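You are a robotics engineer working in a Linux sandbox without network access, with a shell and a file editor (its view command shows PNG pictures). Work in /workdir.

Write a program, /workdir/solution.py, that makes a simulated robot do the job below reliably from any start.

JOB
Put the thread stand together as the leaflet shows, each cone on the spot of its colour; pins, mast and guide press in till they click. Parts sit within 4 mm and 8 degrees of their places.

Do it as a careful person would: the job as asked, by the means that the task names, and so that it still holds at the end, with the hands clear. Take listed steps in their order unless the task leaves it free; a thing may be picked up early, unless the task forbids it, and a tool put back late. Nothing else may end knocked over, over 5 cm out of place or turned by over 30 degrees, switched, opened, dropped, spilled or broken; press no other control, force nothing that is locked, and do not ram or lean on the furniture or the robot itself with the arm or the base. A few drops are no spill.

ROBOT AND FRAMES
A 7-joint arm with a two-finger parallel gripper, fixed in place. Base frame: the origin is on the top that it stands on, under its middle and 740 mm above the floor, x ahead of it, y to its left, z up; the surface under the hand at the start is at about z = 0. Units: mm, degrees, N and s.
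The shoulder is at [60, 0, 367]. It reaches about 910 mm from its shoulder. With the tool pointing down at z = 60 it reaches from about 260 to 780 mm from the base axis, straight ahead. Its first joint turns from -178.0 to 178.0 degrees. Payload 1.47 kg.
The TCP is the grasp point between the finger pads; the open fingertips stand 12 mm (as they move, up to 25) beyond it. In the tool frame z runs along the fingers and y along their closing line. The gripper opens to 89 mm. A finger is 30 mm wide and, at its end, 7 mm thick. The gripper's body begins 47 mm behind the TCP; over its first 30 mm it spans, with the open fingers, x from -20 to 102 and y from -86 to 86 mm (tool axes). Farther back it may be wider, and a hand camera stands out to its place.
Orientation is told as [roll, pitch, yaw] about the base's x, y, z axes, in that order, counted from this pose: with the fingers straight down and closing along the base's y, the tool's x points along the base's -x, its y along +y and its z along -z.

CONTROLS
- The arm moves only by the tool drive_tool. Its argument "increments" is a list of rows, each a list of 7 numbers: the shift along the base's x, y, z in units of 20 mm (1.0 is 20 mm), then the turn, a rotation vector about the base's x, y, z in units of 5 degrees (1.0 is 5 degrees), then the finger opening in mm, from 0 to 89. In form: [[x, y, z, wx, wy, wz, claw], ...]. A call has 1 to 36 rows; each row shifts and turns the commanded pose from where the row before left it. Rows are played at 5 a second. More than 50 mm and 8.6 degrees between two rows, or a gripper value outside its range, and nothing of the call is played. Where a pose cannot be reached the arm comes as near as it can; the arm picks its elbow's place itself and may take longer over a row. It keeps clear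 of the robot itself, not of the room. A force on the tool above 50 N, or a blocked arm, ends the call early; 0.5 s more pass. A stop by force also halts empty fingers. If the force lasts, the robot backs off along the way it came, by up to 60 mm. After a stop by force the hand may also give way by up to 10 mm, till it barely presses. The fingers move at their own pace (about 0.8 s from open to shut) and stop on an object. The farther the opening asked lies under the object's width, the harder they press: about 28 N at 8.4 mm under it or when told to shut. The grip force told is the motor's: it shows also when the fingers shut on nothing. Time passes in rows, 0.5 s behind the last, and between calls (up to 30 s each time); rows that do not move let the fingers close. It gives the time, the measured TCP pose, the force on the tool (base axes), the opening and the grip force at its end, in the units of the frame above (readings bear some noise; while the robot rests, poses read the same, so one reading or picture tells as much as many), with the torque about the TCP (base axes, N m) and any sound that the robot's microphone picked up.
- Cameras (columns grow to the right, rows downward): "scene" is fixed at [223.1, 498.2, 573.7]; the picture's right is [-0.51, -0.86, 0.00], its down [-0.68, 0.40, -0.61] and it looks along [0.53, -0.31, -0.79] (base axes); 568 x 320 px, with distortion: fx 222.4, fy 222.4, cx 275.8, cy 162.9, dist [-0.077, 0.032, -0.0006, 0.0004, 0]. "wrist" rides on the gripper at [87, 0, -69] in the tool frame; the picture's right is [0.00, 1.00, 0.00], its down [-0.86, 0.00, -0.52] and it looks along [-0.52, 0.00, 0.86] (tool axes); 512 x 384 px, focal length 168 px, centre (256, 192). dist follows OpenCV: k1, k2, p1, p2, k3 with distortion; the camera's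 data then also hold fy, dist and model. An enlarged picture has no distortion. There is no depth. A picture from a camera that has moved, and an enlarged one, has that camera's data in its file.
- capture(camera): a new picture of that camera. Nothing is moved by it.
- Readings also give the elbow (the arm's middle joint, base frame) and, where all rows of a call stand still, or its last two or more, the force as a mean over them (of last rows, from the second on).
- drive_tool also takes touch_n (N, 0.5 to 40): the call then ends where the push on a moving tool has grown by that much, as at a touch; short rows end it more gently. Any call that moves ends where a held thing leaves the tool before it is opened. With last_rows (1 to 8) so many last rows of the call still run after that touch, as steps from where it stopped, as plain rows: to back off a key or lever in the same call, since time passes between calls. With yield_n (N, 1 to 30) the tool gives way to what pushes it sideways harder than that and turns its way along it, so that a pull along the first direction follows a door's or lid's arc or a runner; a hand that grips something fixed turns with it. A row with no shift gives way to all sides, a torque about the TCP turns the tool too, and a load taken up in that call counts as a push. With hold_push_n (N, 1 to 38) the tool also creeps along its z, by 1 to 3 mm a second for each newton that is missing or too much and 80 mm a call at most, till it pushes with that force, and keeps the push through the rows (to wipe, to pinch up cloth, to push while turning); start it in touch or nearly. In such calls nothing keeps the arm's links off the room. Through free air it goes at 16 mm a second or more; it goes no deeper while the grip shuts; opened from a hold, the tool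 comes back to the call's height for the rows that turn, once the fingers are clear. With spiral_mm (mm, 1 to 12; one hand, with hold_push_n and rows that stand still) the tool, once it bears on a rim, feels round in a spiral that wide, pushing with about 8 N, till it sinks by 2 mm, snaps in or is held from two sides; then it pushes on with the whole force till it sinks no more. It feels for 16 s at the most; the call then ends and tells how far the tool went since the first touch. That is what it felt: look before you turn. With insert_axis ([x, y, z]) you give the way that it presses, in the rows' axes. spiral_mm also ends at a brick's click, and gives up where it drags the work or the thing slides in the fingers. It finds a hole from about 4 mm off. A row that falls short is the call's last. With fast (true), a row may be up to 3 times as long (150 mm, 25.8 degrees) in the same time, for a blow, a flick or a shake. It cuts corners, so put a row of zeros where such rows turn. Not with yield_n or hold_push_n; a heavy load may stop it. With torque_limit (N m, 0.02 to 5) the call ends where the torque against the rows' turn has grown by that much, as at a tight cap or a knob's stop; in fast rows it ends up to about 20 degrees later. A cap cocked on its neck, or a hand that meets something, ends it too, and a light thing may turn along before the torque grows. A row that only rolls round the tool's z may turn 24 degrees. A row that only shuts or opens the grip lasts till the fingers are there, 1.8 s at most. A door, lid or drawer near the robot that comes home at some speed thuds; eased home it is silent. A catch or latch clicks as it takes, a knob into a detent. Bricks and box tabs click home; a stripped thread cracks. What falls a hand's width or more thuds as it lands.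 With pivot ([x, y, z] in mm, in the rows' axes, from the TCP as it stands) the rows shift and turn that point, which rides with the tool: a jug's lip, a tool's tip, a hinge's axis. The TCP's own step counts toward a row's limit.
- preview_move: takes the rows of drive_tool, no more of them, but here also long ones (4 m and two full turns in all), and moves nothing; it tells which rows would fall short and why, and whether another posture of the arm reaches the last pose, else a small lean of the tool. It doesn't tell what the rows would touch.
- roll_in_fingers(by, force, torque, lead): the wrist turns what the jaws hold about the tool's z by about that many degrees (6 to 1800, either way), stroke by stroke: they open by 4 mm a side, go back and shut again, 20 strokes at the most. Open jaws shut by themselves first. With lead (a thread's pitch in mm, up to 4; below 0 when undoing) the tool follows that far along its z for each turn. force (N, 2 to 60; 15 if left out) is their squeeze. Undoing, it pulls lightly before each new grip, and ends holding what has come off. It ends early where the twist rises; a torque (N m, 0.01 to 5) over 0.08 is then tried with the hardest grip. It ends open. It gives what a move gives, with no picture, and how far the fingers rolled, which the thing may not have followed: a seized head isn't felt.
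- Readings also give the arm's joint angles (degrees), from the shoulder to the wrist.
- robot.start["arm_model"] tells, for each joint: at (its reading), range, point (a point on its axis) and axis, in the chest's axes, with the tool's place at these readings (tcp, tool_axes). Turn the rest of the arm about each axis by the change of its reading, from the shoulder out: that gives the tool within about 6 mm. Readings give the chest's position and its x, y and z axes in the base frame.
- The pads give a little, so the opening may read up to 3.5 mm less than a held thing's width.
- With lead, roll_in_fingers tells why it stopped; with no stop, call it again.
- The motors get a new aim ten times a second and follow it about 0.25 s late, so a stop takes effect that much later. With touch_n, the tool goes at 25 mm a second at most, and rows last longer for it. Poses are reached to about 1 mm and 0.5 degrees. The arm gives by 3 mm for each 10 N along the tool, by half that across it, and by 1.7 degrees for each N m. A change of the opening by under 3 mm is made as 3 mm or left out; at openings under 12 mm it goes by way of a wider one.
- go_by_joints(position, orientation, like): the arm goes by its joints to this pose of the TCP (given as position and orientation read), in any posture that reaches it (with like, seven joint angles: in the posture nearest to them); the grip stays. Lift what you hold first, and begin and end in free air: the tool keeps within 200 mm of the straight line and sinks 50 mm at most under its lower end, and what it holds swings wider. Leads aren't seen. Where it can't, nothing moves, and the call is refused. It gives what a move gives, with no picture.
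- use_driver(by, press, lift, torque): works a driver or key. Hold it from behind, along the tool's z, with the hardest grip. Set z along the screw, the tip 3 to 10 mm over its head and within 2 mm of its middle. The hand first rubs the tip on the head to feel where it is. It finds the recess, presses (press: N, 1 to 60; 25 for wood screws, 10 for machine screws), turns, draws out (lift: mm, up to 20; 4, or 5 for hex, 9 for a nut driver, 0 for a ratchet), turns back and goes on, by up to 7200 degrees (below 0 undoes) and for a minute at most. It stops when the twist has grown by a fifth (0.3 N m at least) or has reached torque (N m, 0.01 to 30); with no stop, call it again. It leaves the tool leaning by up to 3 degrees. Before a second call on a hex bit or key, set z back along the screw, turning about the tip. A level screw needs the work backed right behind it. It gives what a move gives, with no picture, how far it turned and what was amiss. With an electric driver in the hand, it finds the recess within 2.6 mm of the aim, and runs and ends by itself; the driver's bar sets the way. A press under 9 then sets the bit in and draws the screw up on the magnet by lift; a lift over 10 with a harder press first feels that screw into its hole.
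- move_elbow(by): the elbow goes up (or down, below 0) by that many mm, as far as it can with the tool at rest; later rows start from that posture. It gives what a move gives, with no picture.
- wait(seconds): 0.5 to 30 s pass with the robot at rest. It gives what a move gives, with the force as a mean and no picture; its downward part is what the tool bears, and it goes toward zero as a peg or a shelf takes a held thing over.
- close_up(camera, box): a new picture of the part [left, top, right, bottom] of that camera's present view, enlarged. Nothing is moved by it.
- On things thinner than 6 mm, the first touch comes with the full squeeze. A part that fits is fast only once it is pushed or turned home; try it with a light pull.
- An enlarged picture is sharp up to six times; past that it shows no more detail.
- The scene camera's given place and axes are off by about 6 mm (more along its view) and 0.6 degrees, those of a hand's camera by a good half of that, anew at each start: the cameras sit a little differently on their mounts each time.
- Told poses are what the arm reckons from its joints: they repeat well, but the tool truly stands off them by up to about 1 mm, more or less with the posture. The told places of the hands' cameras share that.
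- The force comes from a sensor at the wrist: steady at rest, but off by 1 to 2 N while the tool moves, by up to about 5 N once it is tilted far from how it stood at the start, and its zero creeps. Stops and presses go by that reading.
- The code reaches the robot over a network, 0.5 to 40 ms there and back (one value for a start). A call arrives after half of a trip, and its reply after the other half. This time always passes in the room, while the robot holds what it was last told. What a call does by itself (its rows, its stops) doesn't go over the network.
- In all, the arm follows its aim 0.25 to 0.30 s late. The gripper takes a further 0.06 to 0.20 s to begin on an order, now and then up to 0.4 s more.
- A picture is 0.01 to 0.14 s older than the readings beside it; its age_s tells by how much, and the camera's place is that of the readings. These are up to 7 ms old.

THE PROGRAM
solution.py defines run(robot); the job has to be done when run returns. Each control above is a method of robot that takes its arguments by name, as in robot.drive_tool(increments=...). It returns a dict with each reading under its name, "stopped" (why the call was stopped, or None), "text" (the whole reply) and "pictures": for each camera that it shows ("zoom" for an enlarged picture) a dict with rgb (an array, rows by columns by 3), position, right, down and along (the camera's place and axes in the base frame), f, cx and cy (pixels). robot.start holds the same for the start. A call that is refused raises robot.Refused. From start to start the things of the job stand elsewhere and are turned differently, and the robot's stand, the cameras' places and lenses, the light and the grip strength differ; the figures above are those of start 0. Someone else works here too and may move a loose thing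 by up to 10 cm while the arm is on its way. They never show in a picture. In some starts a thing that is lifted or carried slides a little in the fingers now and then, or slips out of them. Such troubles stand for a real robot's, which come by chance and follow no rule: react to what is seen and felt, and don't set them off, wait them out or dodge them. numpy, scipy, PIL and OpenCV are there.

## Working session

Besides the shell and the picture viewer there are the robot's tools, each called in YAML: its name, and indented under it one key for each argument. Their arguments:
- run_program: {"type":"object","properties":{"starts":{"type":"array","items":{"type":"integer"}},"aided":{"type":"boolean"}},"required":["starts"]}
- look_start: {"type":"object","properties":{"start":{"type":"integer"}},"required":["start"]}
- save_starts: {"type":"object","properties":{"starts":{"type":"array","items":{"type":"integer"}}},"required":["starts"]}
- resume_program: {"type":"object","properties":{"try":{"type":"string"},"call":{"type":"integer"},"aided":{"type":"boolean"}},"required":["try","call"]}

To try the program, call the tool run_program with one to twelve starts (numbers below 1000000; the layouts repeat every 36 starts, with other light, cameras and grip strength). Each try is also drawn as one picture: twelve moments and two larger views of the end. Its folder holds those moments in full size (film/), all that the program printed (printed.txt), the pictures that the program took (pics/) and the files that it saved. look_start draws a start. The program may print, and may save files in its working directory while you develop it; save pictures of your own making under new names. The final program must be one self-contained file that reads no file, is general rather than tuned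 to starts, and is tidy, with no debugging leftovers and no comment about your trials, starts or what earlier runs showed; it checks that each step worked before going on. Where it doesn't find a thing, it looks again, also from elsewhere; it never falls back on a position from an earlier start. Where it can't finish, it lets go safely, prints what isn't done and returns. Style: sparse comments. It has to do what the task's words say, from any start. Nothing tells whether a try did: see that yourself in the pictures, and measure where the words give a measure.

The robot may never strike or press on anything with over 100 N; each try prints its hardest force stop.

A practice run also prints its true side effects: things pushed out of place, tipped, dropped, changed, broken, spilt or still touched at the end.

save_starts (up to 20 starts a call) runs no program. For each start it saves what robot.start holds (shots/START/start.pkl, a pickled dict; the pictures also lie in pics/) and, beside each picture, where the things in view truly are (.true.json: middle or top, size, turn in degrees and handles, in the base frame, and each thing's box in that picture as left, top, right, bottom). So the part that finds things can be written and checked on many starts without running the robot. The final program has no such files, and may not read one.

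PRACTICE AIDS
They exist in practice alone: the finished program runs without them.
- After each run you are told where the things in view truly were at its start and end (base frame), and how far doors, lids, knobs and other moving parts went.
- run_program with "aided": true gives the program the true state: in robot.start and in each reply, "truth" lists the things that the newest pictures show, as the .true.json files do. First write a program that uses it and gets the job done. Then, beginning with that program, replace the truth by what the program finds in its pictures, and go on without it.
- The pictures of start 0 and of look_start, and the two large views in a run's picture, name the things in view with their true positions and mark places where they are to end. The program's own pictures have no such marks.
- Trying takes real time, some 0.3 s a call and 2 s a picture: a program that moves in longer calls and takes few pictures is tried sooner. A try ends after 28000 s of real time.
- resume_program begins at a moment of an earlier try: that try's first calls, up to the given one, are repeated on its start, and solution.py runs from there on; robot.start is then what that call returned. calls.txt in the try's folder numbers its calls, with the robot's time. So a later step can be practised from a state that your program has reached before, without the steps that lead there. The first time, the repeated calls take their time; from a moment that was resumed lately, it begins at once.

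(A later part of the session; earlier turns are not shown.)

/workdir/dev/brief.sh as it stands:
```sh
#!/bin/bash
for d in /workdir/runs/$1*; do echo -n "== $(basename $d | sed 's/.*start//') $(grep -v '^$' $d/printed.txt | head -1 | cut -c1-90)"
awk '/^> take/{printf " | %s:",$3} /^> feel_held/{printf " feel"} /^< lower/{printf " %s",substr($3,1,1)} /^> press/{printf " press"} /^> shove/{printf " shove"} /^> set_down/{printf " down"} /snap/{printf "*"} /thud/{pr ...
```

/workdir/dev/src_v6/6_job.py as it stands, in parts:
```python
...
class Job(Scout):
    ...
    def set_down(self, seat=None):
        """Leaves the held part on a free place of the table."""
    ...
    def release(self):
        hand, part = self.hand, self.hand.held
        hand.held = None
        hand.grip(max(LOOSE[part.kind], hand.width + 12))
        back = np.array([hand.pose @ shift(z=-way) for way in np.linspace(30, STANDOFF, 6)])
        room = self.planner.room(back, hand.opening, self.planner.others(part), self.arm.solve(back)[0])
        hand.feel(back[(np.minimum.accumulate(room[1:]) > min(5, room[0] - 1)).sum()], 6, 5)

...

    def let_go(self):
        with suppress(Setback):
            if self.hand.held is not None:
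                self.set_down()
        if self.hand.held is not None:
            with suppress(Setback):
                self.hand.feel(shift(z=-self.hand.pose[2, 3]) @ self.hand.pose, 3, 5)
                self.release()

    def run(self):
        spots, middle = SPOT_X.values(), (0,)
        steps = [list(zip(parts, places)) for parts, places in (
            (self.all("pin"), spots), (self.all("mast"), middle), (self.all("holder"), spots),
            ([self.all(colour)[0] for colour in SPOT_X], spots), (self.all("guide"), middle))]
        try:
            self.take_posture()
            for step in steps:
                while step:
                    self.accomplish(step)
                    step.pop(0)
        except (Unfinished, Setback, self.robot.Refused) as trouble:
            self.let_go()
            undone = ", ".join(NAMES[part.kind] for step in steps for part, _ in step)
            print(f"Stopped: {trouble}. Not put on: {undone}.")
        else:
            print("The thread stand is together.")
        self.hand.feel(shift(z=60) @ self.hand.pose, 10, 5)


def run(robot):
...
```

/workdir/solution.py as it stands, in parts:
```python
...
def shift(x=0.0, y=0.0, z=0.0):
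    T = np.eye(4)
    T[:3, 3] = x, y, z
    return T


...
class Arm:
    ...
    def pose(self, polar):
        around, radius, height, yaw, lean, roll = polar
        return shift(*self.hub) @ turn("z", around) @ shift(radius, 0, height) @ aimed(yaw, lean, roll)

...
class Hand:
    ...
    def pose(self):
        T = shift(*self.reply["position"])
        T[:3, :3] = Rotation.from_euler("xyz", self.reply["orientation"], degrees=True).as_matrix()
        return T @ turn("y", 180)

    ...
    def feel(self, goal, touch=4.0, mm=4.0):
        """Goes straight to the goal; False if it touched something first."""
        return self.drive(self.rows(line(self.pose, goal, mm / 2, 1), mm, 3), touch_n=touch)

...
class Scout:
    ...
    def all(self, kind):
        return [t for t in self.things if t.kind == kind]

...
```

run_program:
  starts: [142,143,144,145,146,147]

```text
start 142: the program ran to its end; ended at 591 s after 591 calls; force stops 0; side effects: none; picture: runs/036_start142/film.png
truly, at the start (base frame, mm): thread stand base middle [493.0, -67.0, 11.0], turned -170.0 degrees; cone holder middle [312.0, 57.0, 23.0], turned 106.0 degrees; red thread cone middle [672.0, -209.0, 50.0], turned -56.0 degrees; cone holder middle [258.0, 157.0, 23.0], turned -165.0 degrees; blue thread cone middle [561.0, -289.0, 50.0], turned 1.0 degrees; spool pin middle [382.0, 225.0, 57.0], turned -42.0 degrees; spool pin middle [426.0, 185.0, 57.0], turned -42.0 degrees; stand mast middle [471.0, 144.0, 111.0], turned -42.0 degrees; thread guide middle [713.0, -323.0, 11.0], turned 40.0 degrees; parts board middle [426.0, 185.0, 11.0], turned -42.0 degrees; leaflet middle [688.0, 166.0, 133.0], turned -47.0 degrees
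truly, at the end (base frame, mm): thread stand base middle [493.0, -67.0, 11.0], turned -170.0 degrees; cone holder middle [556.0, -57.0, 44.0], turned 91.0 degrees; red thread cone middle [556.0, -57.0, 76.0], turned 178.0 degrees; cone holder middle [430.0, -78.0, 44.0], turned 150.0 degrees; blue thread cone middle [430.0, -78.0, 76.0], turned 14.0 degrees; spool pin middle [556.0, -56.0, 57.0], turned -46.0 degrees; stand mast middle [493.0, -67.0, 110.0], turned 10.0 degrees; thread guide middle [493.0, -67.0, 206.0], turned 10.0 degrees; leaflet middle [688.0, 166.0, 133.0], turned -47.0 degrees; parts board middle [426.0, 185.0, 11.0], turned -42.0 degrees
The thread stand is together.

start 143: the program ran to its end; ended at 658 s after 670 calls; force stops 0; side effects: none; picture: runs/036_start143/film.png
truly, at the start (base frame, mm): thread stand base middle [392.0, 387.0, 11.0], turned -159.0 degrees; cone holder middle [291.0, 215.0, 23.0], turned -174.0 degrees; red thread cone middle [492.0, 168.0, 50.0], turned -110.0 degrees; cone holder middle [192.0, 241.0, 23.0], turned -96.0 degrees; blue thread cone middle [643.0, 411.0, 50.0], turned -96.0 degrees; spool pin middle [50.0, 454.0, 57.0], turned -4.0 degrees; spool pin middle [110.0, 450.0, 57.0], turned -4.0 degrees; stand mast middle [170.0, 446.0, 111.0], turned -4.0 degrees; thread guide middle [650.0, 108.0, 11.0], turned 126.0 degrees; parts board middle [110.0, 450.0, 11.0], turned -4.0 degrees; leaflet middle [355.0, 608.0, 133.0], turned 0.0 degrees
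truly, at the end (base frame, mm): thread stand base middle [392.0, 387.0, 11.0], turned -159.0 degrees; cone holder middle [453.0, 411.0, 44.0], turned -167.0 degrees; red thread cone middle [453.0, 411.0, 76.0], turned -81.0 degrees; cone holder middle [333.0, 364.0, 44.0], turned -32.0 degrees; blue thread cone middle [333.0, 364.0, 76.0], turned -81.0 degrees; spool pin middle [452.0, 411.0, 56.0], turned -94.0 degrees; stand mast middle [392.0, 387.0, 110.0], turned 22.0 degrees; thread guide middle [392.0, 387.0, 206.0], turned -158.0 degrees; leaflet middle [355.0, 608.0, 133.0], turned 0.0 degrees; parts board middle [110.0, 450.0, 11.0], turned -4.0 degrees
The thread stand is together.

start 144: the program ran to its end; ended at 590 s after 609 calls; force stops 0; side effects: none; picture: runs/036_start144/film.png
truly, at the start (base frame, mm): thread stand base middle [328.0, -54.0, 11.0], turned -101.0 degrees; cone holder middle [450.0, 123.0, 23.0], turned -101.0 degrees; red thread cone middle [698.0, -48.0, 50.0], turned -16.0 degrees; cone holder middle [316.0, 186.0, 23.0], turned 98.0 degrees; blue thread cone middle [566.0, -44.0, 50.0], turned -152.0 degrees; spool pin middle [128.0, 291.0, 57.0], turned -30.0 degrees; spool pin middle [180.0, 261.0, 57.0], turned -30.0 degrees; stand mast middle [232.0, 231.0, 111.0], turned -30.0 degrees; thread guide middle [608.0, -154.0, 11.0], turned -127.0 degrees; leaflet middle [565.0, 239.0, 133.0], turned -45.0 degrees
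truly, at the end (base frame, mm): thread stand base middle [328.0, -54.0, 11.0], turned -101.0 degrees; cone holder middle [340.0, 9.0, 44.0], turned -70.0 degrees; red thread cone middle [340.0, 8.0, 76.0], turned 20.0 degrees; cone holder middle [315.0, -117.0, 44.0], turned 36.0 degrees; blue thread cone middle [315.0, -117.0, 76.0], turned -173.0 degrees; spool pin middle [340.0, 9.0, 56.0], turned -117.0 degrees; stand mast middle [328.0, -54.0, 110.0], turned -101.0 degrees; thread guide middle [328.0, -54.0, 206.0], turned -101.0 degrees
The thread stand is together.

start 145: the program ran to its end; ended at 655 s after 663 calls; force stops 0; side effects: none; picture: runs/036_start145/film.png
truly, at the start (base frame, mm): thread stand base middle [513.0, -9.0, 11.0], turned -70.0 degrees; cone holder middle [254.0, 91.0, 23.0], turned 111.0 degrees; red thread cone middle [331.0, -158.0, 50.0], turned 37.0 degrees; cone holder middle [182.0, 298.0, 23.0], turned -1.0 degrees; blue thread cone middle [774.0, -109.0, 50.0], turned 56.0 degrees; spool pin middle [283.0, 201.0, 57.0], turned -40.0 degrees; spool pin middle [329.0, 162.0, 57.0], turned -40.0 degrees; stand mast middle [375.0, 124.0, 111.0], turned -40.0 degrees; thread guide middle [665.0, -242.0, 11.0], turned 117.0 degrees
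truly, at the end (base frame, mm): thread stand base middle [513.0, -9.0, 11.0], turned -70.0 degrees; cone holder middle [535.0, -69.0, 44.0], turned 78.0 degrees; red thread cone middle [492.0, 51.0, 76.0], turned 79.0 degrees; cone holder middle [492.0, 52.0, 44.0], turned -51.0 degrees; blue thread cone middle [535.0, -69.0, 76.0], turned 71.0 degrees; spool pin middle [535.0, -69.0, 56.0], turned -84.0 degrees; stand mast middle [513.0, -9.0, 110.0], turned -70.0 degrees; thread guide middle [513.0, -9.0, 206.0], turned 110.0 degrees; leaflet middle [634.0, 171.0, 133.0], turned -45.0 degrees; parts board middle [329.0, 162.0, 11.0], turned -40.0 degrees
The thread stand is together.

start 146: the program ran to its end; ended at 592 s after 604 calls; force stops 0; side effects: none; picture: runs/036_start146/film.png
truly, at the start (base frame, mm): thread stand base middle [360.0, -45.0, 11.0], turned 35.0 degrees; cone holder middle [187.0, 127.0, 23.0], turned 83.0 degrees; red thread cone middle [554.0, -187.0, 50.0], turned -115.0 degrees; cone holder middle [210.0, 276.0, 23.0], turned 31.0 degrees; blue thread cone middle [569.0, -307.0, 50.0], turned 97.0 degrees; spool pin middle [293.0, 224.0, 57.0], turned -49.0 degrees; spool pin middle [332.0, 178.0, 57.0], turned -49.0 degrees; stand mast middle [371.0, 133.0, 111.0], turned -49.0 degrees; thread guide middle [435.0, -223.0, 11.0], turned 117.0 degrees
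truly, at the end (base frame, mm): thread stand base middle [361.0, -45.0, 11.0], turned 35.0 degrees; cone holder middle [414.0, -9.0, 44.0], turned 40.0 degrees; red thread cone middle [308.0, -82.0, 76.0], turned -157.0 degrees; cone holder middle [308.0, -82.0, 44.0], turned -52.0 degrees; blue thread cone middle [414.0, -8.0, 76.0], turned 123.0 degrees; spool pin middle [414.0, -9.0, 56.0], turned -84.0 degrees; stand mast middle [361.0, -45.0, 110.0], turned -145.0 degrees; thread guide middle [361.0, -45.0, 206.0], turned -146.0 degrees; leaflet middle [565.0, 169.0, 133.0], turned -45.0 degrees; parts board middle [332.0, 178.0, 11.0], turned -49.0 degrees
The thread stand is together.

start 147: the program ran to its end; ended at 611 s after 607 calls; force stops 0; side effects: none; picture: runs/036_start147/film.png
truly, at the start (base frame, mm): thread stand base middle [358.0, -142.0, 11.0], turned 42.0 degrees; cone holder middle [362.0, 35.0, 23.0], turned -54.0 degrees; red thread cone middle [514.0, -40.0, 50.0], turned 38.0 degrees; cone holder middle [263.0, -24.0, 23.0], turned 165.0 degrees; blue thread cone middle [526.0, -151.0, 50.0], turned -143.0 degrees; spool pin middle [203.0, 198.0, 57.0], turned -47.0 degrees; spool pin middle [244.0, 154.0, 57.0], turned -47.0 degrees; stand mast middle [286.0, 111.0, 111.0], turned -47.0 degrees; thread guide middle [668.0, -125.0, 11.0], turned 158.0 degrees; leaflet middle [519.0, 209.0, 133.0], turned -42.0 degrees; parts board middle [244.0, 154.0, 11.0], turned -47.0 degrees
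truly, at the end (base frame, mm): thread stand base middle [358.0, -142.0, 11.0], turned 42.0 degrees; cone holder middle [406.0, -99.0, 44.0], turned -72.0 degrees; red thread cone middle [310.0, -185.0, 76.0], turned -11.0 degrees; cone holder middle [311.0, -185.0, 44.0], turned 101.0 degrees; blue thread cone middle [405.0, -100.0, 76.0], turned -147.0 degrees; spool pin middle [406.0, -99.0, 56.0], turned -122.0 degrees; stand mast middle [358.0, -142.0, 110.0], turned -138.0 degrees; thread guide middle [358.0, -142.0, 206.0], turned -138.0 degrees
The thread stand is together.
```

```bash
cd /workdir; dev/brief.sh 036; python3 - <<'E'
p='dev/src/6_job.py'; s=open(p).read()
def rep(a,b):
    global s
    assert s.count(a)==1,a
    s=s.replace(a,b)
rep('''    def let_go(self):
        with suppress(Setback):
            if self.hand.held is not None:
                self.set_down()
        if self.hand.held is not None:
            with suppress(Setback):
                self.hand.feel(shift(z=-self.hand.pose[2, 3]) @ self.hand.pose, 3, 5)
                self.release()
''','''    def withdraw(self):
        """Sets down what the hand may still hold, and lifts the hand clear."""
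        hand, troubles = self.hand, (Setback, self.robot.Refused)
        if hand.held is not None:
            with suppress(*troubles):
                self.set_down()
        with suppress(*troubles):
            if hand.held is not None:
                hand.feel(shift(z=-hand.pose[2, 3]) @ hand.pose, 3, 5)
                self.release()
            hand.feel(shift(z=60) @ hand.pose, 10, 5)
''')
rep('''        except (Unfinished, Setback, self.robot.Refused) as trouble:
            self.let_go()
''','''        except (Unfinished, Setback, self.robot.Refused) as trouble:
''')
rep('''            print("The thread stand is together.")
        self.hand.feel(shift(z=60) @ self.hand.pose, 10, 5)
''','''            print("The thread stand is together.")
        finally:
            self.withdraw()
''')
rep("except (Unfinished, Setback, self.robot.Refused) as trouble:","except Exception as trouble:")
open(p,'w').write(s)
E
dev/build.sh; python3 -m pyflakes solution.py 2>&1 | head; grep -n '#' solution.py | grep -v '# ------' | cut -c1-150; grep -nE 'open\(|pickle|truth|print\(' solution.py; awk 'length>125' solution.py | wc -l; tail -42 solution.py
```

```text
== 142 The thread stand is together. | pin:* T | pin:* T | mast:* T | holder: T | holder: T | red: T | blue: T | guide:* T
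== 143 The thread stand is together. | pin:* T | pin:* T | mast:* T | holder: T | holder: T | red: T | blue: T | guide: T press*
== 144 The thread stand is together. | pin:* T | pin:* T | mast:* T | holder: T | holder: T | red: T | blue: T | guide:* T
== 145 The thread stand is together. | pin:* T | pin:* T | mast:* T | holder: T | holder: T | red: T | blue: [Setback something] | blue: T | guide:* T
== 146 The thread stand is together. | pin:* T | pin:* T | mast:* T | holder: T | holder: T | red: T | blue: T | guide:* T
== 147 The thread stand is together. | pin:* T | pin:* T | mast:* T | holder: T | holder: T | red: T | blue: T | guide:* T
1828 solution.py
python3.13: No module named pyflakes
498:# Per part: the height on its axis that is gripped from above, and how far beyond the TCP that lies.
500:# From the side: heights, best first, and how far the fingertips' leading corner passes the axis.
503:# Openings to come with and to let go with, and the widths that tell of a good grip.
508:# How far a part is lowered onto its seat.
510:# Tilts at which a part may be let go on the table, with their costs.
609:        # The arm may stand where it could not be sent in the planned posture.
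683:        # A part that lies with its top towards the robot is hard to raise.
1035:# Per kind: a tone, how wide its patches are at most (0: any width; -1: it is absent), and points in them.
1052:# The tilts at which a part may have come to rest: on the table, and on the base or the board.
1057:# The tilts at which a thing rests without leaning on anything.
1216:# Rounds of a search: radius, height, yaw against the bearing, and the bearings.
1422:        # A board that has given up parts has little left to be told by.
1477:# Where the mouth of a seat is felt for: across and along the fingers' closing line.
1526:            # The bush of a hole looks like the pin's collar.
1819:            print(f"Stopped: {trouble}. Not put on: {undone}.")
1821:            print("The thread stand is together.")
6
            except Lost as lost:
                self.forget(lost.args[0])
                reason = f"the {NAMES[lost.args[0].kind]} is not where it should be"
            except Setback as setback:
                reason = str(setback)
        raise Unfinished(reason)

    def withdraw(self):
        """Sets down what the hand may still hold, and lifts the hand clear."""
        hand, troubles = self.hand, (Setback, self.robot.Refused)
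        if hand.held is not None:
            with suppress(*troubles):
                self.set_down()
        with suppress(*troubles):
            if hand.held is not None:
                hand.feel(shift(z=-hand.pose[2, 3]) @ hand.pose, 3, 5)
                self.release()
            hand.feel(shift(z=60) @ hand.pose, 10, 5)

    def run(self):
        spots, middle = SPOT_X.values(), (0,)
        steps = [list(zip(parts, places)) for parts, places in (
            (self.all("pin"), spots), (self.all("mast"), middle), (self.all("holder"), spots),
            ([self.all(colour)[0] for colour in SPOT_X], spots), (self.all("guide"), middle))]
        try:
            self.take_posture()
            for step in steps:
                while step:
                    self.accomplish(step)
                    step.pop(0)
        except Exception as trouble:
            undone = ", ".join(NAMES[part.kind] for step in steps for part, _ in step)
            print(f"Stopped: {trouble}. Not put on: {undone}.")
        else:
            print("The thread stand is together.")
        finally:
            self.withdraw()


def run(robot):
    warnings.filterwarnings("ignore", "Gimbal lock")
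    Job(robot).run()
```

```bash
cd /workdir; python3 - <<'E'
import ast,re,collections
src=open('solution.py').read(); t=ast.parse(src)
words=collections.Counter(re.findall(r'[A-Za-z_]\w*',src))
defs=[n.name for n in ast.walk(t) if isinstance(n,(ast.FunctionDef,ast.ClassDef))]+[x.id for n in t.body if isinstance(n,ast.Assign) for x in ast.walk(n.targets[0]) if isinstance(x,ast.Name)]+[a.asname or a.name for n in t.body if isinstance(n,(ast.Import,ast.ImportFrom)) for a in n.names]
print('unused:',[d for d in defs if words[d]<2 and not d.startswith('__')])
for f in ast.walk(t):
    if isinstance(f,ast.FunctionDef):
        st={x.id for x in ast.walk(f) if isinstance(x,ast.Name) and isinstance(x.ctx,ast.Store)}|{a.arg for a in f.args.args}
        ld={x.id for x in ast.walk(f) if isinstance(x,ast.Name) and isinstance(x.ctx,ast.Load)}
        u=st-ld-{'_','self'}
        if u: print(f.name,u)
E
rm -rf dev/src_v7; cp -r dev/src dev/src_v7; md5sum solution.py
```

```text
unused: []
612cbcd6783ee04b051bc4773c3dd676  solution.py
```

run_program:
  starts: [148,149,150,151,152,153]

```text
start 148: the program ran to its end; ended at 596 s after 607 calls; force stops 0; side effects: none; picture: runs/037_start148/film.png
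truly, at the start (base frame, mm): thread stand base middle [394.0, 268.0, 11.0], turned 0.0 degrees; cone holder middle [199.0, 161.0, 23.0], turned -29.0 degrees; red thread cone middle [412.0, 126.0, 50.0], turned -25.0 degrees; cone holder middle [8.0, 314.0, 23.0], turned -25.0 degrees; blue thread cone middle [708.0, 251.0, 50.0], turned 116.0 degrees; spool pin middle [98.0, 333.0, 57.0], turned -17.0 degrees; spool pin middle [155.0, 316.0, 57.0], turned -17.0 degrees; stand mast middle [212.0, 298.0, 111.0], turned -17.0 degrees; thread guide middle [591.0, 81.0, 11.0], turned 134.0 degrees; leaflet middle [473.0, 494.0, 133.0], turned -1.0 degrees; parts board middle [155.0, 316.0, 11.0], turned -17.0 degrees
truly, at the end (base frame, mm): thread stand base middle [394.0, 268.0, 11.0], turned 0.0 degrees; cone holder middle [330.0, 268.0, 44.0], turned 53.0 degrees; red thread cone middle [329.0, 269.0, 76.0], turned 42.0 degrees; cone holder middle [458.0, 268.0, 44.0], turned -96.0 degrees; blue thread cone middle [459.0, 268.0, 76.0], turned 168.0 degrees; spool pin middle [458.0, 268.0, 56.0], turned -61.0 degrees; stand mast middle [394.0, 268.0, 110.0], turned 0.0 degrees; thread guide middle [394.0, 268.0, 206.0], turned 180.0 degrees; leaflet middle [473.0, 494.0, 133.0], turned -1.0 degrees; parts board middle [155.0, 316.0, 11.0], turned -17.0 degrees
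The thread stand is together.

start 149: the program ran to its end; ended at 619 s after 658 calls; force stops 0; side effects: none; picture: runs/037_start149/film.png
truly, at the start (base frame, mm): thread stand base middle [459.0, 8.0, 11.0], turned -113.0 degrees; cone holder middle [246.0, 103.0, 23.0], turned 76.0 degrees; red thread cone middle [592.0, -133.0, 50.0], turned -84.0 degrees; cone holder middle [344.0, 136.0, 23.0], turned -136.0 degrees; blue thread cone middle [758.0, -27.0, 50.0], turned 15.0 degrees; spool pin middle [289.0, 316.0, 57.0], turned -45.0 degrees; spool pin middle [331.0, 273.0, 57.0], turned -45.0 degrees; stand mast middle [373.0, 231.0, 111.0], turned -45.0 degrees; thread guide middle [417.0, -216.0, 11.0], turned 108.0 degrees; leaflet middle [570.0, 285.0, 133.0], turned -44.0 degrees; parts board middle [331.0, 273.0, 11.0], turned -45.0 degrees
truly, at the end (base frame, mm): thread stand base middle [459.0, 8.0, 11.0], turned -113.0 degrees; cone holder middle [435.0, -51.0, 44.0], turned 39.0 degrees; red thread cone middle [484.0, 67.0, 76.0], turned -153.0 degrees; cone holder middle [484.0, 68.0, 44.0], turned -158.0 degrees; blue thread cone middle [434.0, -52.0, 76.0], turned 15.0 degrees; spool pin middle [484.0, 67.0, 56.0], turned -94.0 degrees; stand mast middle [459.0, 8.0, 110.0], turned -113.0 degrees; thread guide middle [459.0, 8.0, 206.0], turned -113.0 degrees; leaflet middle [570.0, 285.0, 133.0], turned -44.0 degrees; parts board middle [331.0, 273.0, 11.0], turned -45.0 degrees
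The thread stand is together.

start 150: the program ran to its end; ended at 608 s after 639 calls; force stops 0; side effects: none; picture: runs/037_start150/film.png
truly, at the start (base frame, mm): thread stand base middle [368.0, 17.0, 11.0], turned -49.0 degrees; cone holder middle [455.0, 101.0, 23.0], turned -122.0 degrees; red thread cone middle [717.0, -129.0, 50.0], turned -160.0 degrees; cone holder middle [172.0, 35.0, 23.0], turned -54.0 degrees; blue thread cone middle [571.0, -67.0, 50.0], turned -102.0 degrees; spool pin middle [155.0, 300.0, 57.0], turned -55.0 degrees; spool pin middle [189.0, 250.0, 57.0], turned -55.0 degrees; stand mast middle [223.0, 201.0, 111.0], turned -55.0 degrees; thread guide middle [322.0, -207.0, 11.0], turned 121.0 degrees; leaflet middle [538.0, 258.0, 133.0], turned -43.0 degrees
truly, at the end (base frame, mm): thread stand base middle [368.0, 17.0, 11.0], turned -49.0 degrees; cone holder middle [409.0, -32.0, 44.0], turned -144.0 degrees; red thread cone middle [326.0, 66.0, 76.0], turned -141.0 degrees; cone holder middle [326.0, 66.0, 44.0], turned 15.0 degrees; blue thread cone middle [409.0, -32.0, 76.0], turned -100.0 degrees; spool pin middle [409.0, -32.0, 56.0], turned -124.0 degrees; stand mast middle [368.0, 17.0, 110.0], turned -49.0 degrees; thread guide middle [368.0, 17.0, 206.0], turned 131.0 degrees; leaflet middle [538.0, 258.0, 133.0], turned -43.0 degrees
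The thread stand is together.

start 151: the program ran to its end; ended at 659 s after 685 calls; force stops 0; side effects: none; picture: runs/037_start151/film.png
truly, at the start (base frame, mm): thread stand base middle [326.0, 291.0, 11.0], turned -176.0 degrees; cone holder middle [-108.0, 315.0, 23.0], turned -4.0 degrees; red thread cone middle [596.0, 382.0, 50.0], turned 154.0 degrees; cone holder middle [133.0, 249.0, 23.0], turned -89.0 degrees; blue thread cone middle [433.0, 426.0, 50.0], turned -83.0 degrees; spool pin middle [19.0, 426.0, 57.0], turned -6.0 degrees; spool pin middle [78.0, 419.0, 57.0], turned -6.0 degrees; stand mast middle [138.0, 413.0, 111.0], turned -6.0 degrees; thread guide middle [558.0, 214.0, 11.0], turned 100.0 degrees
truly, at the end (base frame, mm): thread stand base middle [326.0, 291.0, 11.0], turned -176.0 degrees; cone holder middle [262.0, 287.0, 44.0], turned -2.0 degrees; red thread cone middle [390.0, 296.0, 76.0], turned 158.0 degrees; cone holder middle [390.0, 297.0, 44.0], turned -122.0 degrees; blue thread cone middle [262.0, 287.0, 76.0], turned -79.0 degrees; spool pin middle [390.0, 297.0, 56.0], turned -84.0 degrees; stand mast middle [326.0, 291.0, 110.0], turned 4.0 degrees; thread guide middle [326.0, 291.0, 206.0], turned -176.0 degrees; leaflet middle [290.0, 595.0, 133.0], turned 2.0 degrees; parts board middle [78.0, 419.0, 11.0], turned -6.0 degrees
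The thread stand is together.

start 152: the program ran to its end; ended at 624 s after 632 calls; force stops 0; side effects: none; picture: runs/037_start152/film.png
truly, at the start (base frame, mm): thread stand base middle [289.0, -82.0, 11.0], turned -120.0 degrees; cone holder middle [232.0, 441.0, 23.0], turned -8.0 degrees; red thread cone middle [425.0, 110.0, 50.0], turned 55.0 degrees; cone holder middle [176.0, 92.0, 23.0], turned 66.0 degrees; blue thread cone middle [552.0, -74.0, 50.0], turned 59.0 degrees; spool pin middle [240.0, 279.0, 57.0], turned -42.0 degrees; spool pin middle [285.0, 240.0, 57.0], turned -42.0 degrees; stand mast middle [330.0, 200.0, 111.0], turned -42.0 degrees; thread guide middle [440.0, -230.0, 11.0], turned -131.0 degrees; leaflet middle [575.0, 234.0, 133.0], turned -43.0 degrees; parts board middle [285.0, 240.0, 11.0], turned -42.0 degrees
truly, at the end (base frame, mm): thread stand base middle [289.0, -82.0, 11.0], turned -120.0 degrees; cone holder middle [321.0, -27.0, 44.0], turned -83.0 degrees; red thread cone middle [322.0, -27.0, 76.0], turned 32.0 degrees; cone holder middle [257.0, -138.0, 44.0], turned -10.0 degrees; blue thread cone middle [256.0, -139.0, 76.0], turned 28.0 degrees; spool pin middle [321.0, -27.0, 56.0], turned -134.0 degrees; stand mast middle [289.0, -82.0, 110.0], turned -120.0 degrees; thread guide middle [289.0, -82.0, 206.0], turned -120.0 degrees
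The thread stand is together.

start 153: the program ran to its end; ended at 728 s after 734 calls; force stops 0; side effects: none; picture: runs/037_start153/film.png
truly, at the start (base frame, mm): thread stand base middle [438.0, -150.0, 11.0], turned 48.0 degrees; cone holder middle [291.0, 23.0, 23.0], turned -173.0 degrees; red thread cone middle [625.0, -48.0, 50.0], turned 18.0 degrees; cone holder middle [361.0, -55.0, 23.0], turned -137.0 degrees; blue thread cone middle [499.0, 21.0, 50.0], turned 44.0 degrees; spool pin middle [364.0, 218.0, 57.0], turned -46.0 degrees; spool pin middle [406.0, 175.0, 57.0], turned -46.0 degrees; stand mast middle [448.0, 132.0, 111.0], turned -46.0 degrees; thread guide middle [630.0, -231.0, 11.0], turned -134.0 degrees
truly, at the end (base frame, mm): thread stand base middle [438.0, -150.0, 11.0], turned 48.0 degrees; cone holder middle [481.0, -104.0, 44.0], turned 162.0 degrees; red thread cone middle [394.0, -197.0, 76.0], turned -12.0 degrees; cone holder middle [395.0, -197.0, 44.0], turned 83.0 degrees; blue thread cone middle [481.0, -103.0, 76.0], turned -65.0 degrees; spool pin middle [395.0, -197.0, 57.0], turned -112.0 degrees; stand mast middle [438.0, -150.0, 110.0], turned -132.0 degrees; thread guide middle [438.0, -150.0, 206.0], turned -132.0 degrees
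The thread stand is together.
```

```bash
cd /workdir; head -3 runs/037_start153/calls.txt | cut -c1-200; for d in runs/037*; do echo "$(basename $d) snap $(grep -c snap $d/calls.txt) thud $(grep -c thud $d/calls.txt) left $(grep -c 'left the tool' $d/calls.txt)"; done
```

```text
1 1.4 s drive_tool
2 2.3 s drive_tool
3 7.6 s go_by_joints
037_start148 snap 0 thud 0 left 0
037_start149 snap 0 thud 0 left 0
037_start150 snap 0 thud 0 left 0
037_start151 snap 0 thud 0 left 0
037_start152 snap 0 thud 0 left 0
037_start153 snap 0 thud 0 left 0
```

run_program:
  starts: [154,155,156,157,158,159]

```text
start 154: the program ran to its end; ended at 749 s after 751 calls; force stops 0; side effects: none; picture: runs/038_start154/film.png
truly, at the start (base frame, mm): thread stand base middle [456.0, -66.0, 11.0], turned 168.0 degrees; cone holder middle [493.0, 129.0, 23.0], turned -147.0 degrees; red thread cone middle [783.0, -56.0, 50.0], turned 83.0 degrees; cone holder middle [298.0, 30.0, 23.0], turned -161.0 degrees; blue thread cone middle [661.0, -30.0, 50.0], turned 33.0 degrees; spool pin middle [291.0, 267.0, 57.0], turned -53.0 degrees; spool pin middle [327.0, 219.0, 57.0], turned -53.0 degrees; stand mast middle [363.0, 171.0, 111.0], turned -53.0 degrees; thread guide middle [603.0, -281.0, 11.0], turned 152.0 degrees
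truly, at the end (base frame, mm): thread stand base middle [456.0, -66.0, 11.0], turned 168.0 degrees; cone holder middle [519.0, -80.0, 44.0], turned -170.0 degrees; red thread cone middle [519.0, -79.0, 76.0], turned 133.0 degrees; cone holder middle [393.0, -52.0, 44.0], turned -165.0 degrees; blue thread cone middle [394.0, -52.0, 76.0], turned 61.0 degrees; spool pin middle [519.0, -80.0, 56.0], turned -153.0 degrees; stand mast middle [456.0, -66.0, 110.0], turned 168.0 degrees; thread guide middle [456.0, -66.0, 206.0], turned 168.0 degrees; leaflet middle [635.0, 239.0, 133.0], turned -45.0 degrees
The thread stand is together.

start 155: the program ran to its end; ended at 701 s after 714 calls; force stops 0; side effects: none; picture: runs/038_start155/film.png
truly, at the start (base frame, mm): thread stand base middle [226.0, -228.0, 11.0], turned -93.0 degrees; cone holder middle [62.0, -223.0, 23.0], turned -135.0 degrees; red thread cone middle [356.0, -623.0, 50.0], turned -25.0 degrees; cone holder middle [342.0, -149.0, 23.0], turned 133.0 degrees; blue thread cone middle [102.0, -334.0, 50.0], turned -68.0 degrees; spool pin middle [333.0, 69.0, 57.0], turned -91.0 degrees; spool pin middle [333.0, 9.0, 57.0], turned -91.0 degrees; stand mast middle [332.0, -51.0, 111.0], turned -91.0 degrees; thread guide middle [136.0, -525.0, 11.0], turned 69.0 degrees; leaflet middle [516.0, -257.0, 133.0], turned -87.0 degrees
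truly, at the end (base frame, mm): thread stand base middle [226.0, -228.0, 11.0], turned -93.0 degrees; cone holder middle [223.0, -292.0, 44.0], turned -109.0 degrees; red thread cone middle [229.0, -164.0, 76.0], turned -22.0 degrees; cone holder middle [230.0, -163.0, 44.0], turned 101.0 degrees; blue thread cone middle [225.0, -291.0, 76.0], turned -40.0 degrees; spool pin middle [223.0, -292.0, 56.0], turned -152.0 degrees; stand mast middle [226.0, -228.0, 110.0], turned -93.0 degrees; thread guide middle [226.0, -228.0, 206.0], turned 87.0 degrees; leaflet middle [516.0, -257.0, 133.0], turned -87.0 degrees; parts board middle [332.0, 9.0, 11.0], turned -91.0 degrees
The thread stand is together.

start 156: the program ran to its end; ended at 586 s after 609 calls; force stops 0; side effects: none; picture: runs/038_start156/film.png
truly, at the start (base frame, mm): thread stand base middle [442.0, -23.0, 11.0], turned -47.0 degrees; cone holder middle [337.0, -104.0, 23.0], turned 75.0 degrees; red thread cone middle [682.0, -174.0, 50.0], turned -59.0 degrees; cone holder middle [264.0, 71.0, 23.0], turned -78.0 degrees; blue thread cone middle [581.0, 8.0, 50.0], turned 119.0 degrees; spool pin middle [301.0, 254.0, 57.0], turned -61.0 degrees; spool pin middle [330.0, 202.0, 57.0], turned -61.0 degrees; stand mast middle [360.0, 149.0, 111.0], turned -61.0 degrees; thread guide middle [380.0, -262.0, 11.0], turned -52.0 degrees; parts board middle [330.0, 202.0, 11.0], turned -61.0 degrees; leaflet middle [635.0, 169.0, 133.0], turned -45.0 degrees
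truly, at the end (base frame, mm): thread stand base middle [442.0, -23.0, 11.0], turned -47.0 degrees; cone holder middle [398.0, 23.0, 44.0], turned 160.0 degrees; red thread cone middle [399.0, 22.0, 76.0], turned -62.0 degrees; cone holder middle [486.0, -71.0, 44.0], turned -105.0 degrees; blue thread cone middle [487.0, -71.0, 76.0], turned 35.0 degrees; spool pin middle [486.0, -70.0, 56.0], turned -110.0 degrees; stand mast middle [442.0, -23.0, 110.0], turned -47.0 degrees; thread guide middle [442.0, -23.0, 206.0], turned -47.0 degrees; leaflet middle [635.0, 169.0, 133.0], turned -45.0 degrees; parts board middle [331.0, 202.0, 11.0], turned -61.0 degrees
The thread stand is together.

start 157: the program ran to its end; ended at 602 s after 610 calls; force stops 0; side effects: none; picture: runs/038_start157/film.png
truly, at the start (base frame, mm): thread stand base middle [297.0, -15.0, 11.0], turned 50.0 degrees; cone holder middle [180.0, 108.0, 23.0], turned 9.0 degrees; red thread cone middle [578.0, -5.0, 50.0], turned 173.0 degrees; cone holder middle [136.0, 219.0, 23.0], turned 168.0 degrees; blue thread cone middle [385.0, 183.0, 50.0], turned 7.0 degrees; spool pin middle [222.0, 352.0, 57.0], turned -51.0 degrees; spool pin middle [259.0, 305.0, 57.0], turned -51.0 degrees; stand mast middle [297.0, 259.0, 111.0], turned -51.0 degrees; thread guide middle [456.0, -157.0, 11.0], turned 132.0 degrees; leaflet middle [566.0, 237.0, 133.0], turned -44.0 degrees; parts board middle [259.0, 305.0, 11.0], turned -51.0 degrees
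truly, at the end (base frame, mm): thread stand base middle [297.0, -15.0, 11.0], turned 50.0 degrees; cone holder middle [256.0, -63.0, 44.0], turned -54.0 degrees; red thread cone middle [256.0, -62.0, 76.0], turned 152.0 degrees; cone holder middle [339.0, 35.0, 44.0], turned 105.0 degrees; blue thread cone middle [339.0, 34.0, 76.0], turned 5.0 degrees; spool pin middle [339.0, 34.0, 56.0], turned -122.0 degrees; stand mast middle [297.0, -15.0, 110.0], turned -130.0 degrees; thread guide middle [297.0, -15.0, 206.0], turned -130.0 degrees; leaflet middle [566.0, 237.0, 133.0], turned -44.0 degrees
The thread stand is together.

start 158: the program ran to its end; ended at 599 s after 622 calls; force stops 0; side effects: none; picture: runs/038_start158/film.png
truly, at the start (base frame, mm): thread stand base middle [469.0, 31.0, 11.0], turned -44.0 degrees; cone holder middle [354.0, -60.0, 23.0], turned 8.0 degrees; red thread cone middle [543.0, 116.0, 50.0], turned 122.0 degrees; cone holder middle [329.0, 465.0, 23.0], turned 122.0 degrees; blue thread cone middle [355.0, -206.0, 50.0], turned -35.0 degrees; spool pin middle [222.0, 317.0, 57.0], turned -51.0 degrees; spool pin middle [260.0, 270.0, 57.0], turned -51.0 degrees; stand mast middle [298.0, 223.0, 111.0], turned -51.0 degrees; thread guide middle [771.0, -159.0, 11.0], turned 31.0 degrees; leaflet middle [635.0, 239.0, 133.0], turned -45.0 degrees; parts board middle [260.0, 270.0, 11.0], turned -51.0 degrees
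truly, at the end (base frame, mm): thread stand base middle [469.0, 31.0, 11.0], turned -44.0 degrees; cone holder middle [423.0, 75.0, 44.0], turned 83.0 degrees; red thread cone middle [422.0, 75.0, 76.0], turned -132.0 degrees; cone holder middle [516.0, -13.0, 44.0], turned 61.0 degrees; blue thread cone middle [515.0, -13.0, 76.0], turned 3.0 degrees; spool pin middle [516.0, -13.0, 56.0], turned -109.0 degrees; stand mast middle [469.0, 31.0, 110.0], turned -44.0 degrees; thread guide middle [469.0, 31.0, 206.0], turned -44.0 degrees; leaflet middle [635.0, 239.0, 133.0], turned -45.0 degrees
The thread stand is together.

start 159: the program ran to its end; ended at 659 s after 692 calls; force stops 0; side effects: none; picture: runs/038_start159/film.png
truly, at the start (base frame, mm): thread stand base middle [494.0, 44.0, 11.0], turned -10.0 degrees; cone holder middle [244.0, 218.0, 23.0], turned 164.0 degrees; red thread cone middle [594.0, -150.0, 50.0], turned -160.0 degrees; cone holder middle [187.0, 381.0, 23.0], turned -147.0 degrees; blue thread cone middle [755.0, 3.0, 50.0], turned 131.0 degrees; spool pin middle [304.0, 354.0, 57.0], turned -46.0 degrees; spool pin middle [345.0, 311.0, 57.0], turned -46.0 degrees; stand mast middle [387.0, 267.0, 111.0], turned -46.0 degrees; thread guide middle [289.0, 8.0, 11.0], turned -64.0 degrees; leaflet middle [581.0, 299.0, 133.0], turned -44.0 degrees; parts board middle [345.0, 311.0, 11.0], turned -46.0 degrees
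truly, at the end (base frame, mm): thread stand base middle [495.0, 44.0, 11.0], turned -10.0 degrees; cone holder middle [432.0, 55.0, 44.0], turned 172.0 degrees; red thread cone middle [432.0, 56.0, 76.0], turned -133.0 degrees; cone holder middle [558.0, 34.0, 44.0], turned 144.0 degrees; blue thread cone middle [558.0, 34.0, 76.0], turned 136.0 degrees; spool pin middle [559.0, 34.0, 57.0], turned -86.0 degrees; stand mast middle [495.0, 44.0, 110.0], turned -9.0 degrees; thread guide middle [495.0, 44.0, 206.0], turned -10.0 degrees; leaflet middle [581.0, 299.0, 133.0], turned -44.0 degrees
The thread stand is together.
```

```bash
cd /workdir; md5sum solution.py runs/038_start159/solution.py | cut -c1-32; python3 - <<'E'
import numpy as np,glob,cv2,os
# base x,y,yaw | holders | red | blue | pin | mast x,y,yaw | guide x,y,yaw
D={148:((394,268,0),[(330,268),(458,268)],(329,269),(459,268),(458,268),(394,268,0),(394,268,180)),
149:((459,8,-113),[(435,-51),(484,68)],(484,67),(434,-52),(484,67),(459,8,-113),(459,8,-113)),
150:((368,17,-49),[(409,-32),(326,66)],(326,66),(409,-32),(409,-32),(368,17,-49),(368,17,131)),
151:((326,291,-176),[(262,287),(390,297)],(390,296),(262,287),(390,297),(326,291,4),(326,291,-176)),
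152:((289,-82,-120),[(321,-27),(257,-138)],(322,-27),(256,-139),(321,-27),(289,-82,-120),(289,-82,-120)),
153:((438,-150,48),[(481,-104),(395,-197)],(394,-197),(481,-103),(395,-197),(438,-150,-132),(438,-150,-132)),
154:((456,-66,168),[(519,-80),(393,-52)],(519,-79),(394,-52),(519,-80),(456,-66,168),(456,-66,168)),
155:((226,-228,-93),[(223,-292),(230,-163)],(229,-164),(225,-291),(223,-292),(226,-228,-93),(226,-228,87)),
156:((442,-23,-47),[(398,23),(486,-71)],(399,22),(487,-71),(486,-70),(442,-23,-47),(442,-23,-47)),
157:((297,-15,50),[(256,-63),(339,35)],(256,-62),(339,34),(339,34),(297,-15,-130),(297,-15,-130)),
158:((469,31,-44),[(423,75),(516,-13)],(422,75),(515,-13),(516,-13),(469,31,-44),(469,31,-44)),
159:((495,44,-10),[(432,55),(558,34)],(432,56),(558,34),(559,34),(495,44,-9),(495,44,-10))}
ims=[]
for s,(b,h,r,bl,p,m,g) in D.items():
    u=64*np.array([np.cos(np.radians(b[2])),np.sin(np.radians(b[2]))]); c=np.array(b[:2]); n=np.linalg.norm
    e=[min(n(np.array(x)-c-u),n(np.array(x)-c+u)) for x in h+[p]]+[n(np.array(r)-c+u),n(np.array(bl)-c-u),n(np.array(m[:2])-c),n(np.array(g[:2])-c)]
    a=max(abs((x[2]-b[2]+90)%180-90) for x in (m,g))
    d=glob.glob('runs/03[78]_start%d'%s)[0]; L=[l.split() for l in open(d+'/calls.txt')]
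    bursts=[float(L[i][1]) for i in range(len(L)-4) if all(x[-1]=='close_up' for x in L[i:i+4]) and float(L[i][1])>90]
    print(s,'%.1f mm'%max(e),a,'deg','searched again at',[int(t) for t in bursts][:1],len(bursts))
    f=cv2.imread(d+'/film.png'); ims.append(cv2.resize(f[600:,693:1226],(300,225)))
cv2.imwrite('dev/a.png',np.vstack([np.hstack(ims[i:i+4]) for i in (0,4,8)]))
E
```

```text
612cbcd6783ee04b051bc4773c3dd676
612cbcd6783ee04b051bc4773c3dd676
148 1.4 mm 0 deg searched again at [] 0
149 1.1 mm 0 deg searched again at [] 0
150 1.2 mm 0 deg searched again at [] 0
151 1.5 mm 0 deg searched again at [] 0
152 1.9 mm 0 deg searched again at [] 0
153 1.6 mm 0 deg searched again at [561] 6
154 0.9 mm 0 deg searched again at [243] 6
155 2.5 mm 0 deg searched again at [550] 3
156 1.9 mm 0 deg searched again at [] 0
157 2.0 mm 0 deg searched again at [] 0
158 1.1 mm 0 deg searched again at [] 0
159 1.5 mm 1 deg searched again at [105] 3
```

View /workdir/dev/a.png

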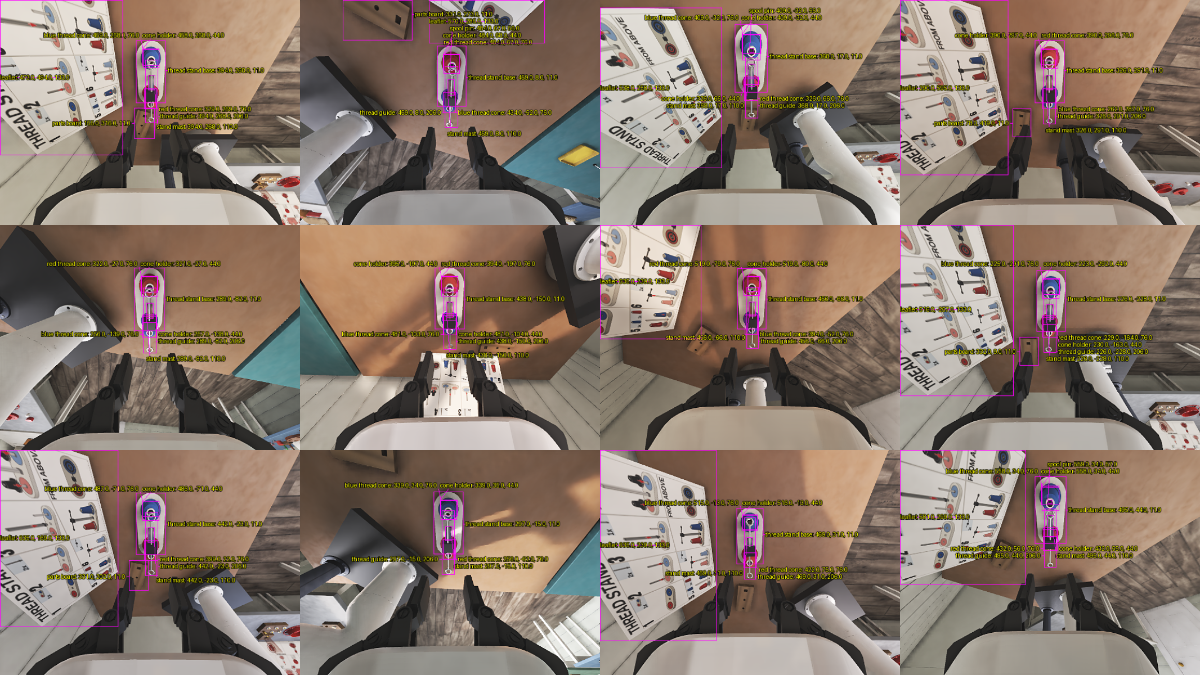

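```bash
cd /workdir; ls runs/037_start153/pics | sed -n '100,104p'; python3 - <<'E'
import glob,cv2,numpy as np,re,os
rows=[]
for s,t in ((153,561),(154,243),(155,550),(159,105)):
    d=glob.glob('runs/03[78]_start%d'%s)[0]; L=[l.split() for l in open(d+'/calls.txt')]
    i=next(i for i in range(len(L)-4) if all(x[-1]=='close_up' for x in L[i:i+4]) and float(L[i][1])>90)
    print(s,' '.join('%s:%s'%(x[1].split('.')[0],x[-1][:2]) for x in L[i-22:i+1]))
    z=sorted(glob.glob(d+'/pics/*zoom*.png'),key=lambda f:int(re.findall(r'\d+',os.path.basename(f))[0]))
    k=sum(x[-1]=='close_up' for x in L[:i]); print('  zooms',len(z),'of',sum(x[-1]=='close_up' for x in L),'k',k)
    if len(z)>k:
        n=k
        while L[[j for j,x in enumerate(L) if x[-1]=='close_up'][n]+1][-1]=='close_up' or L[[j for j,x in enumerate(L) if x[-1]=='close_up'][n]-1][-1]=='close_up': n+=1
        rows.append(np.hstack([cv2.resize(cv2.imread(z[j]),(300,225)) for j in (k-2,k-1,n,n+1,n+2)]))
if rows: cv2.imwrite('dev/a.png',np.vstack(rows))
E
```

```text
174_zoom.png
176_zoom.json
176_zoom.png
184_zoom.json
184_zoom.png
153 536:dr 537:pr 537:pr 538:dr 543:dr 544:wa 544:cl 545:dr 546:wa 546:cl 548:dr 549:wa 549:cl 551:dr 553:dr 554:dr 554:pr 556:dr 556:pr 557:dr 560:dr 561:wa 561:cl
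  zooms 156 of 156 k 112
154 219:dr 220:wa 220:cl 220:dr 221:wa 221:cl 224:dr 225:wa 225:cl 227:dr 227:dr 228:dr 230:dr 231:dr 231:pr 232:dr 234:dr 234:pr 235:dr 240:dr 242:go 243:wa 243:cl
  zooms 152 of 152 k 62
155 524:cl 525:wa 525:cl 526:dr 527:pr 527:pr 529:dr 530:wa 530:cl 532:dr 533:wa 533:cl 535:dr 536:wa 536:cl 538:dr 539:dr 541:dr 541:pr 543:dr 548:dr 550:wa 550:cl
  zooms 139 of 139 k 112
159 84:dr 85:wa 85:cl 86:dr 87:wa 87:cl 89:dr 90:wa 90:cl 92:dr 93:dr 93:dr 94:dr 96:dr 97:dr 98:pr 100:dr 100:pr 101:dr 103:dr 104:go 105:wa 105:cl
  zooms 137 of 137 k 42
```

View /workdir/dev/a.png

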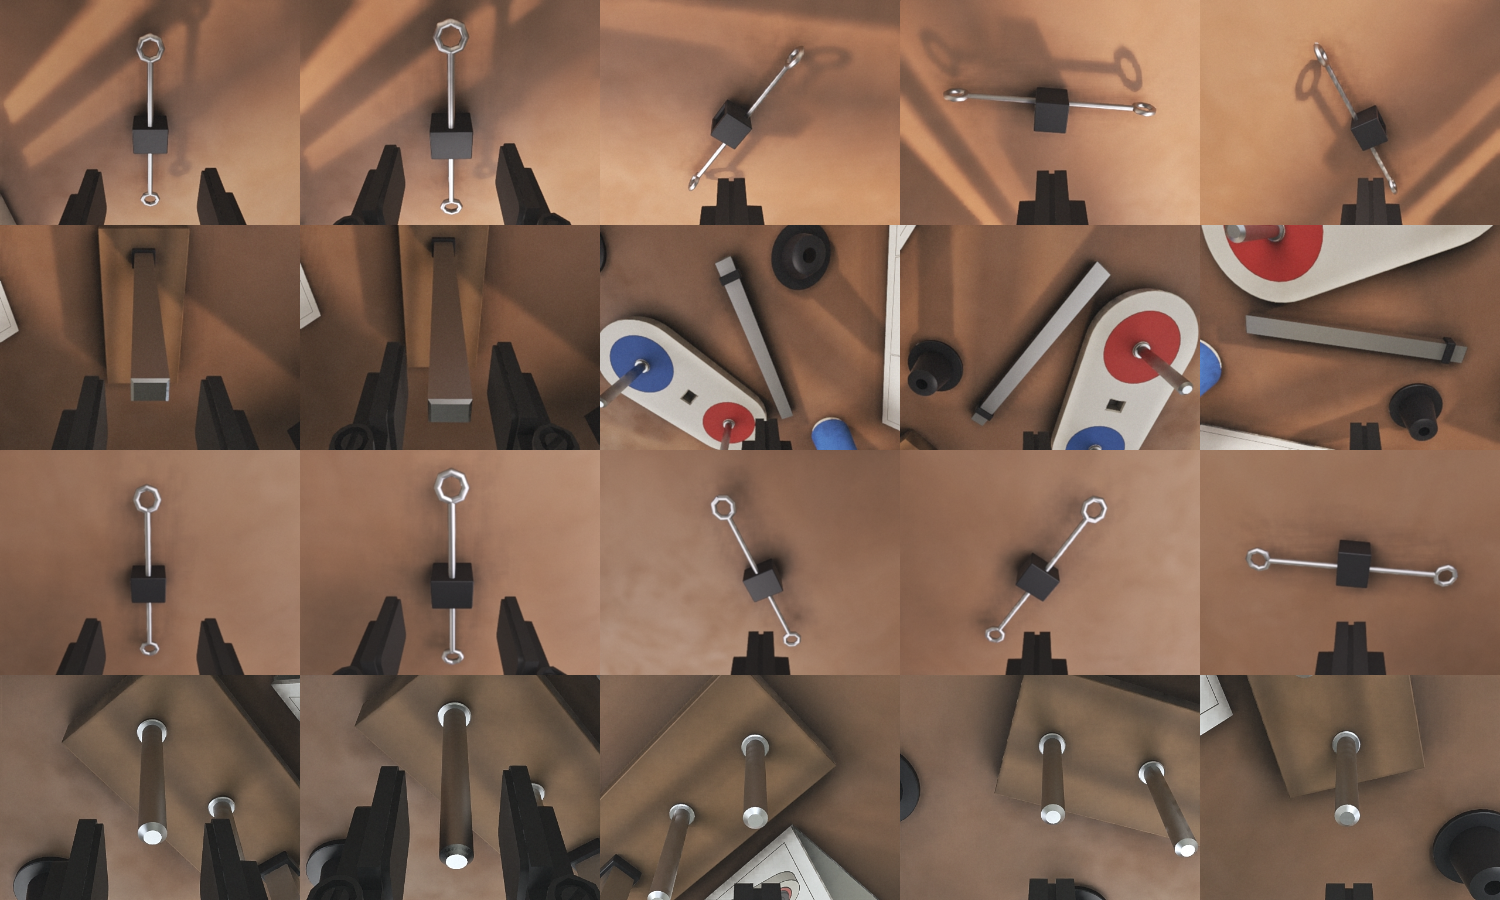

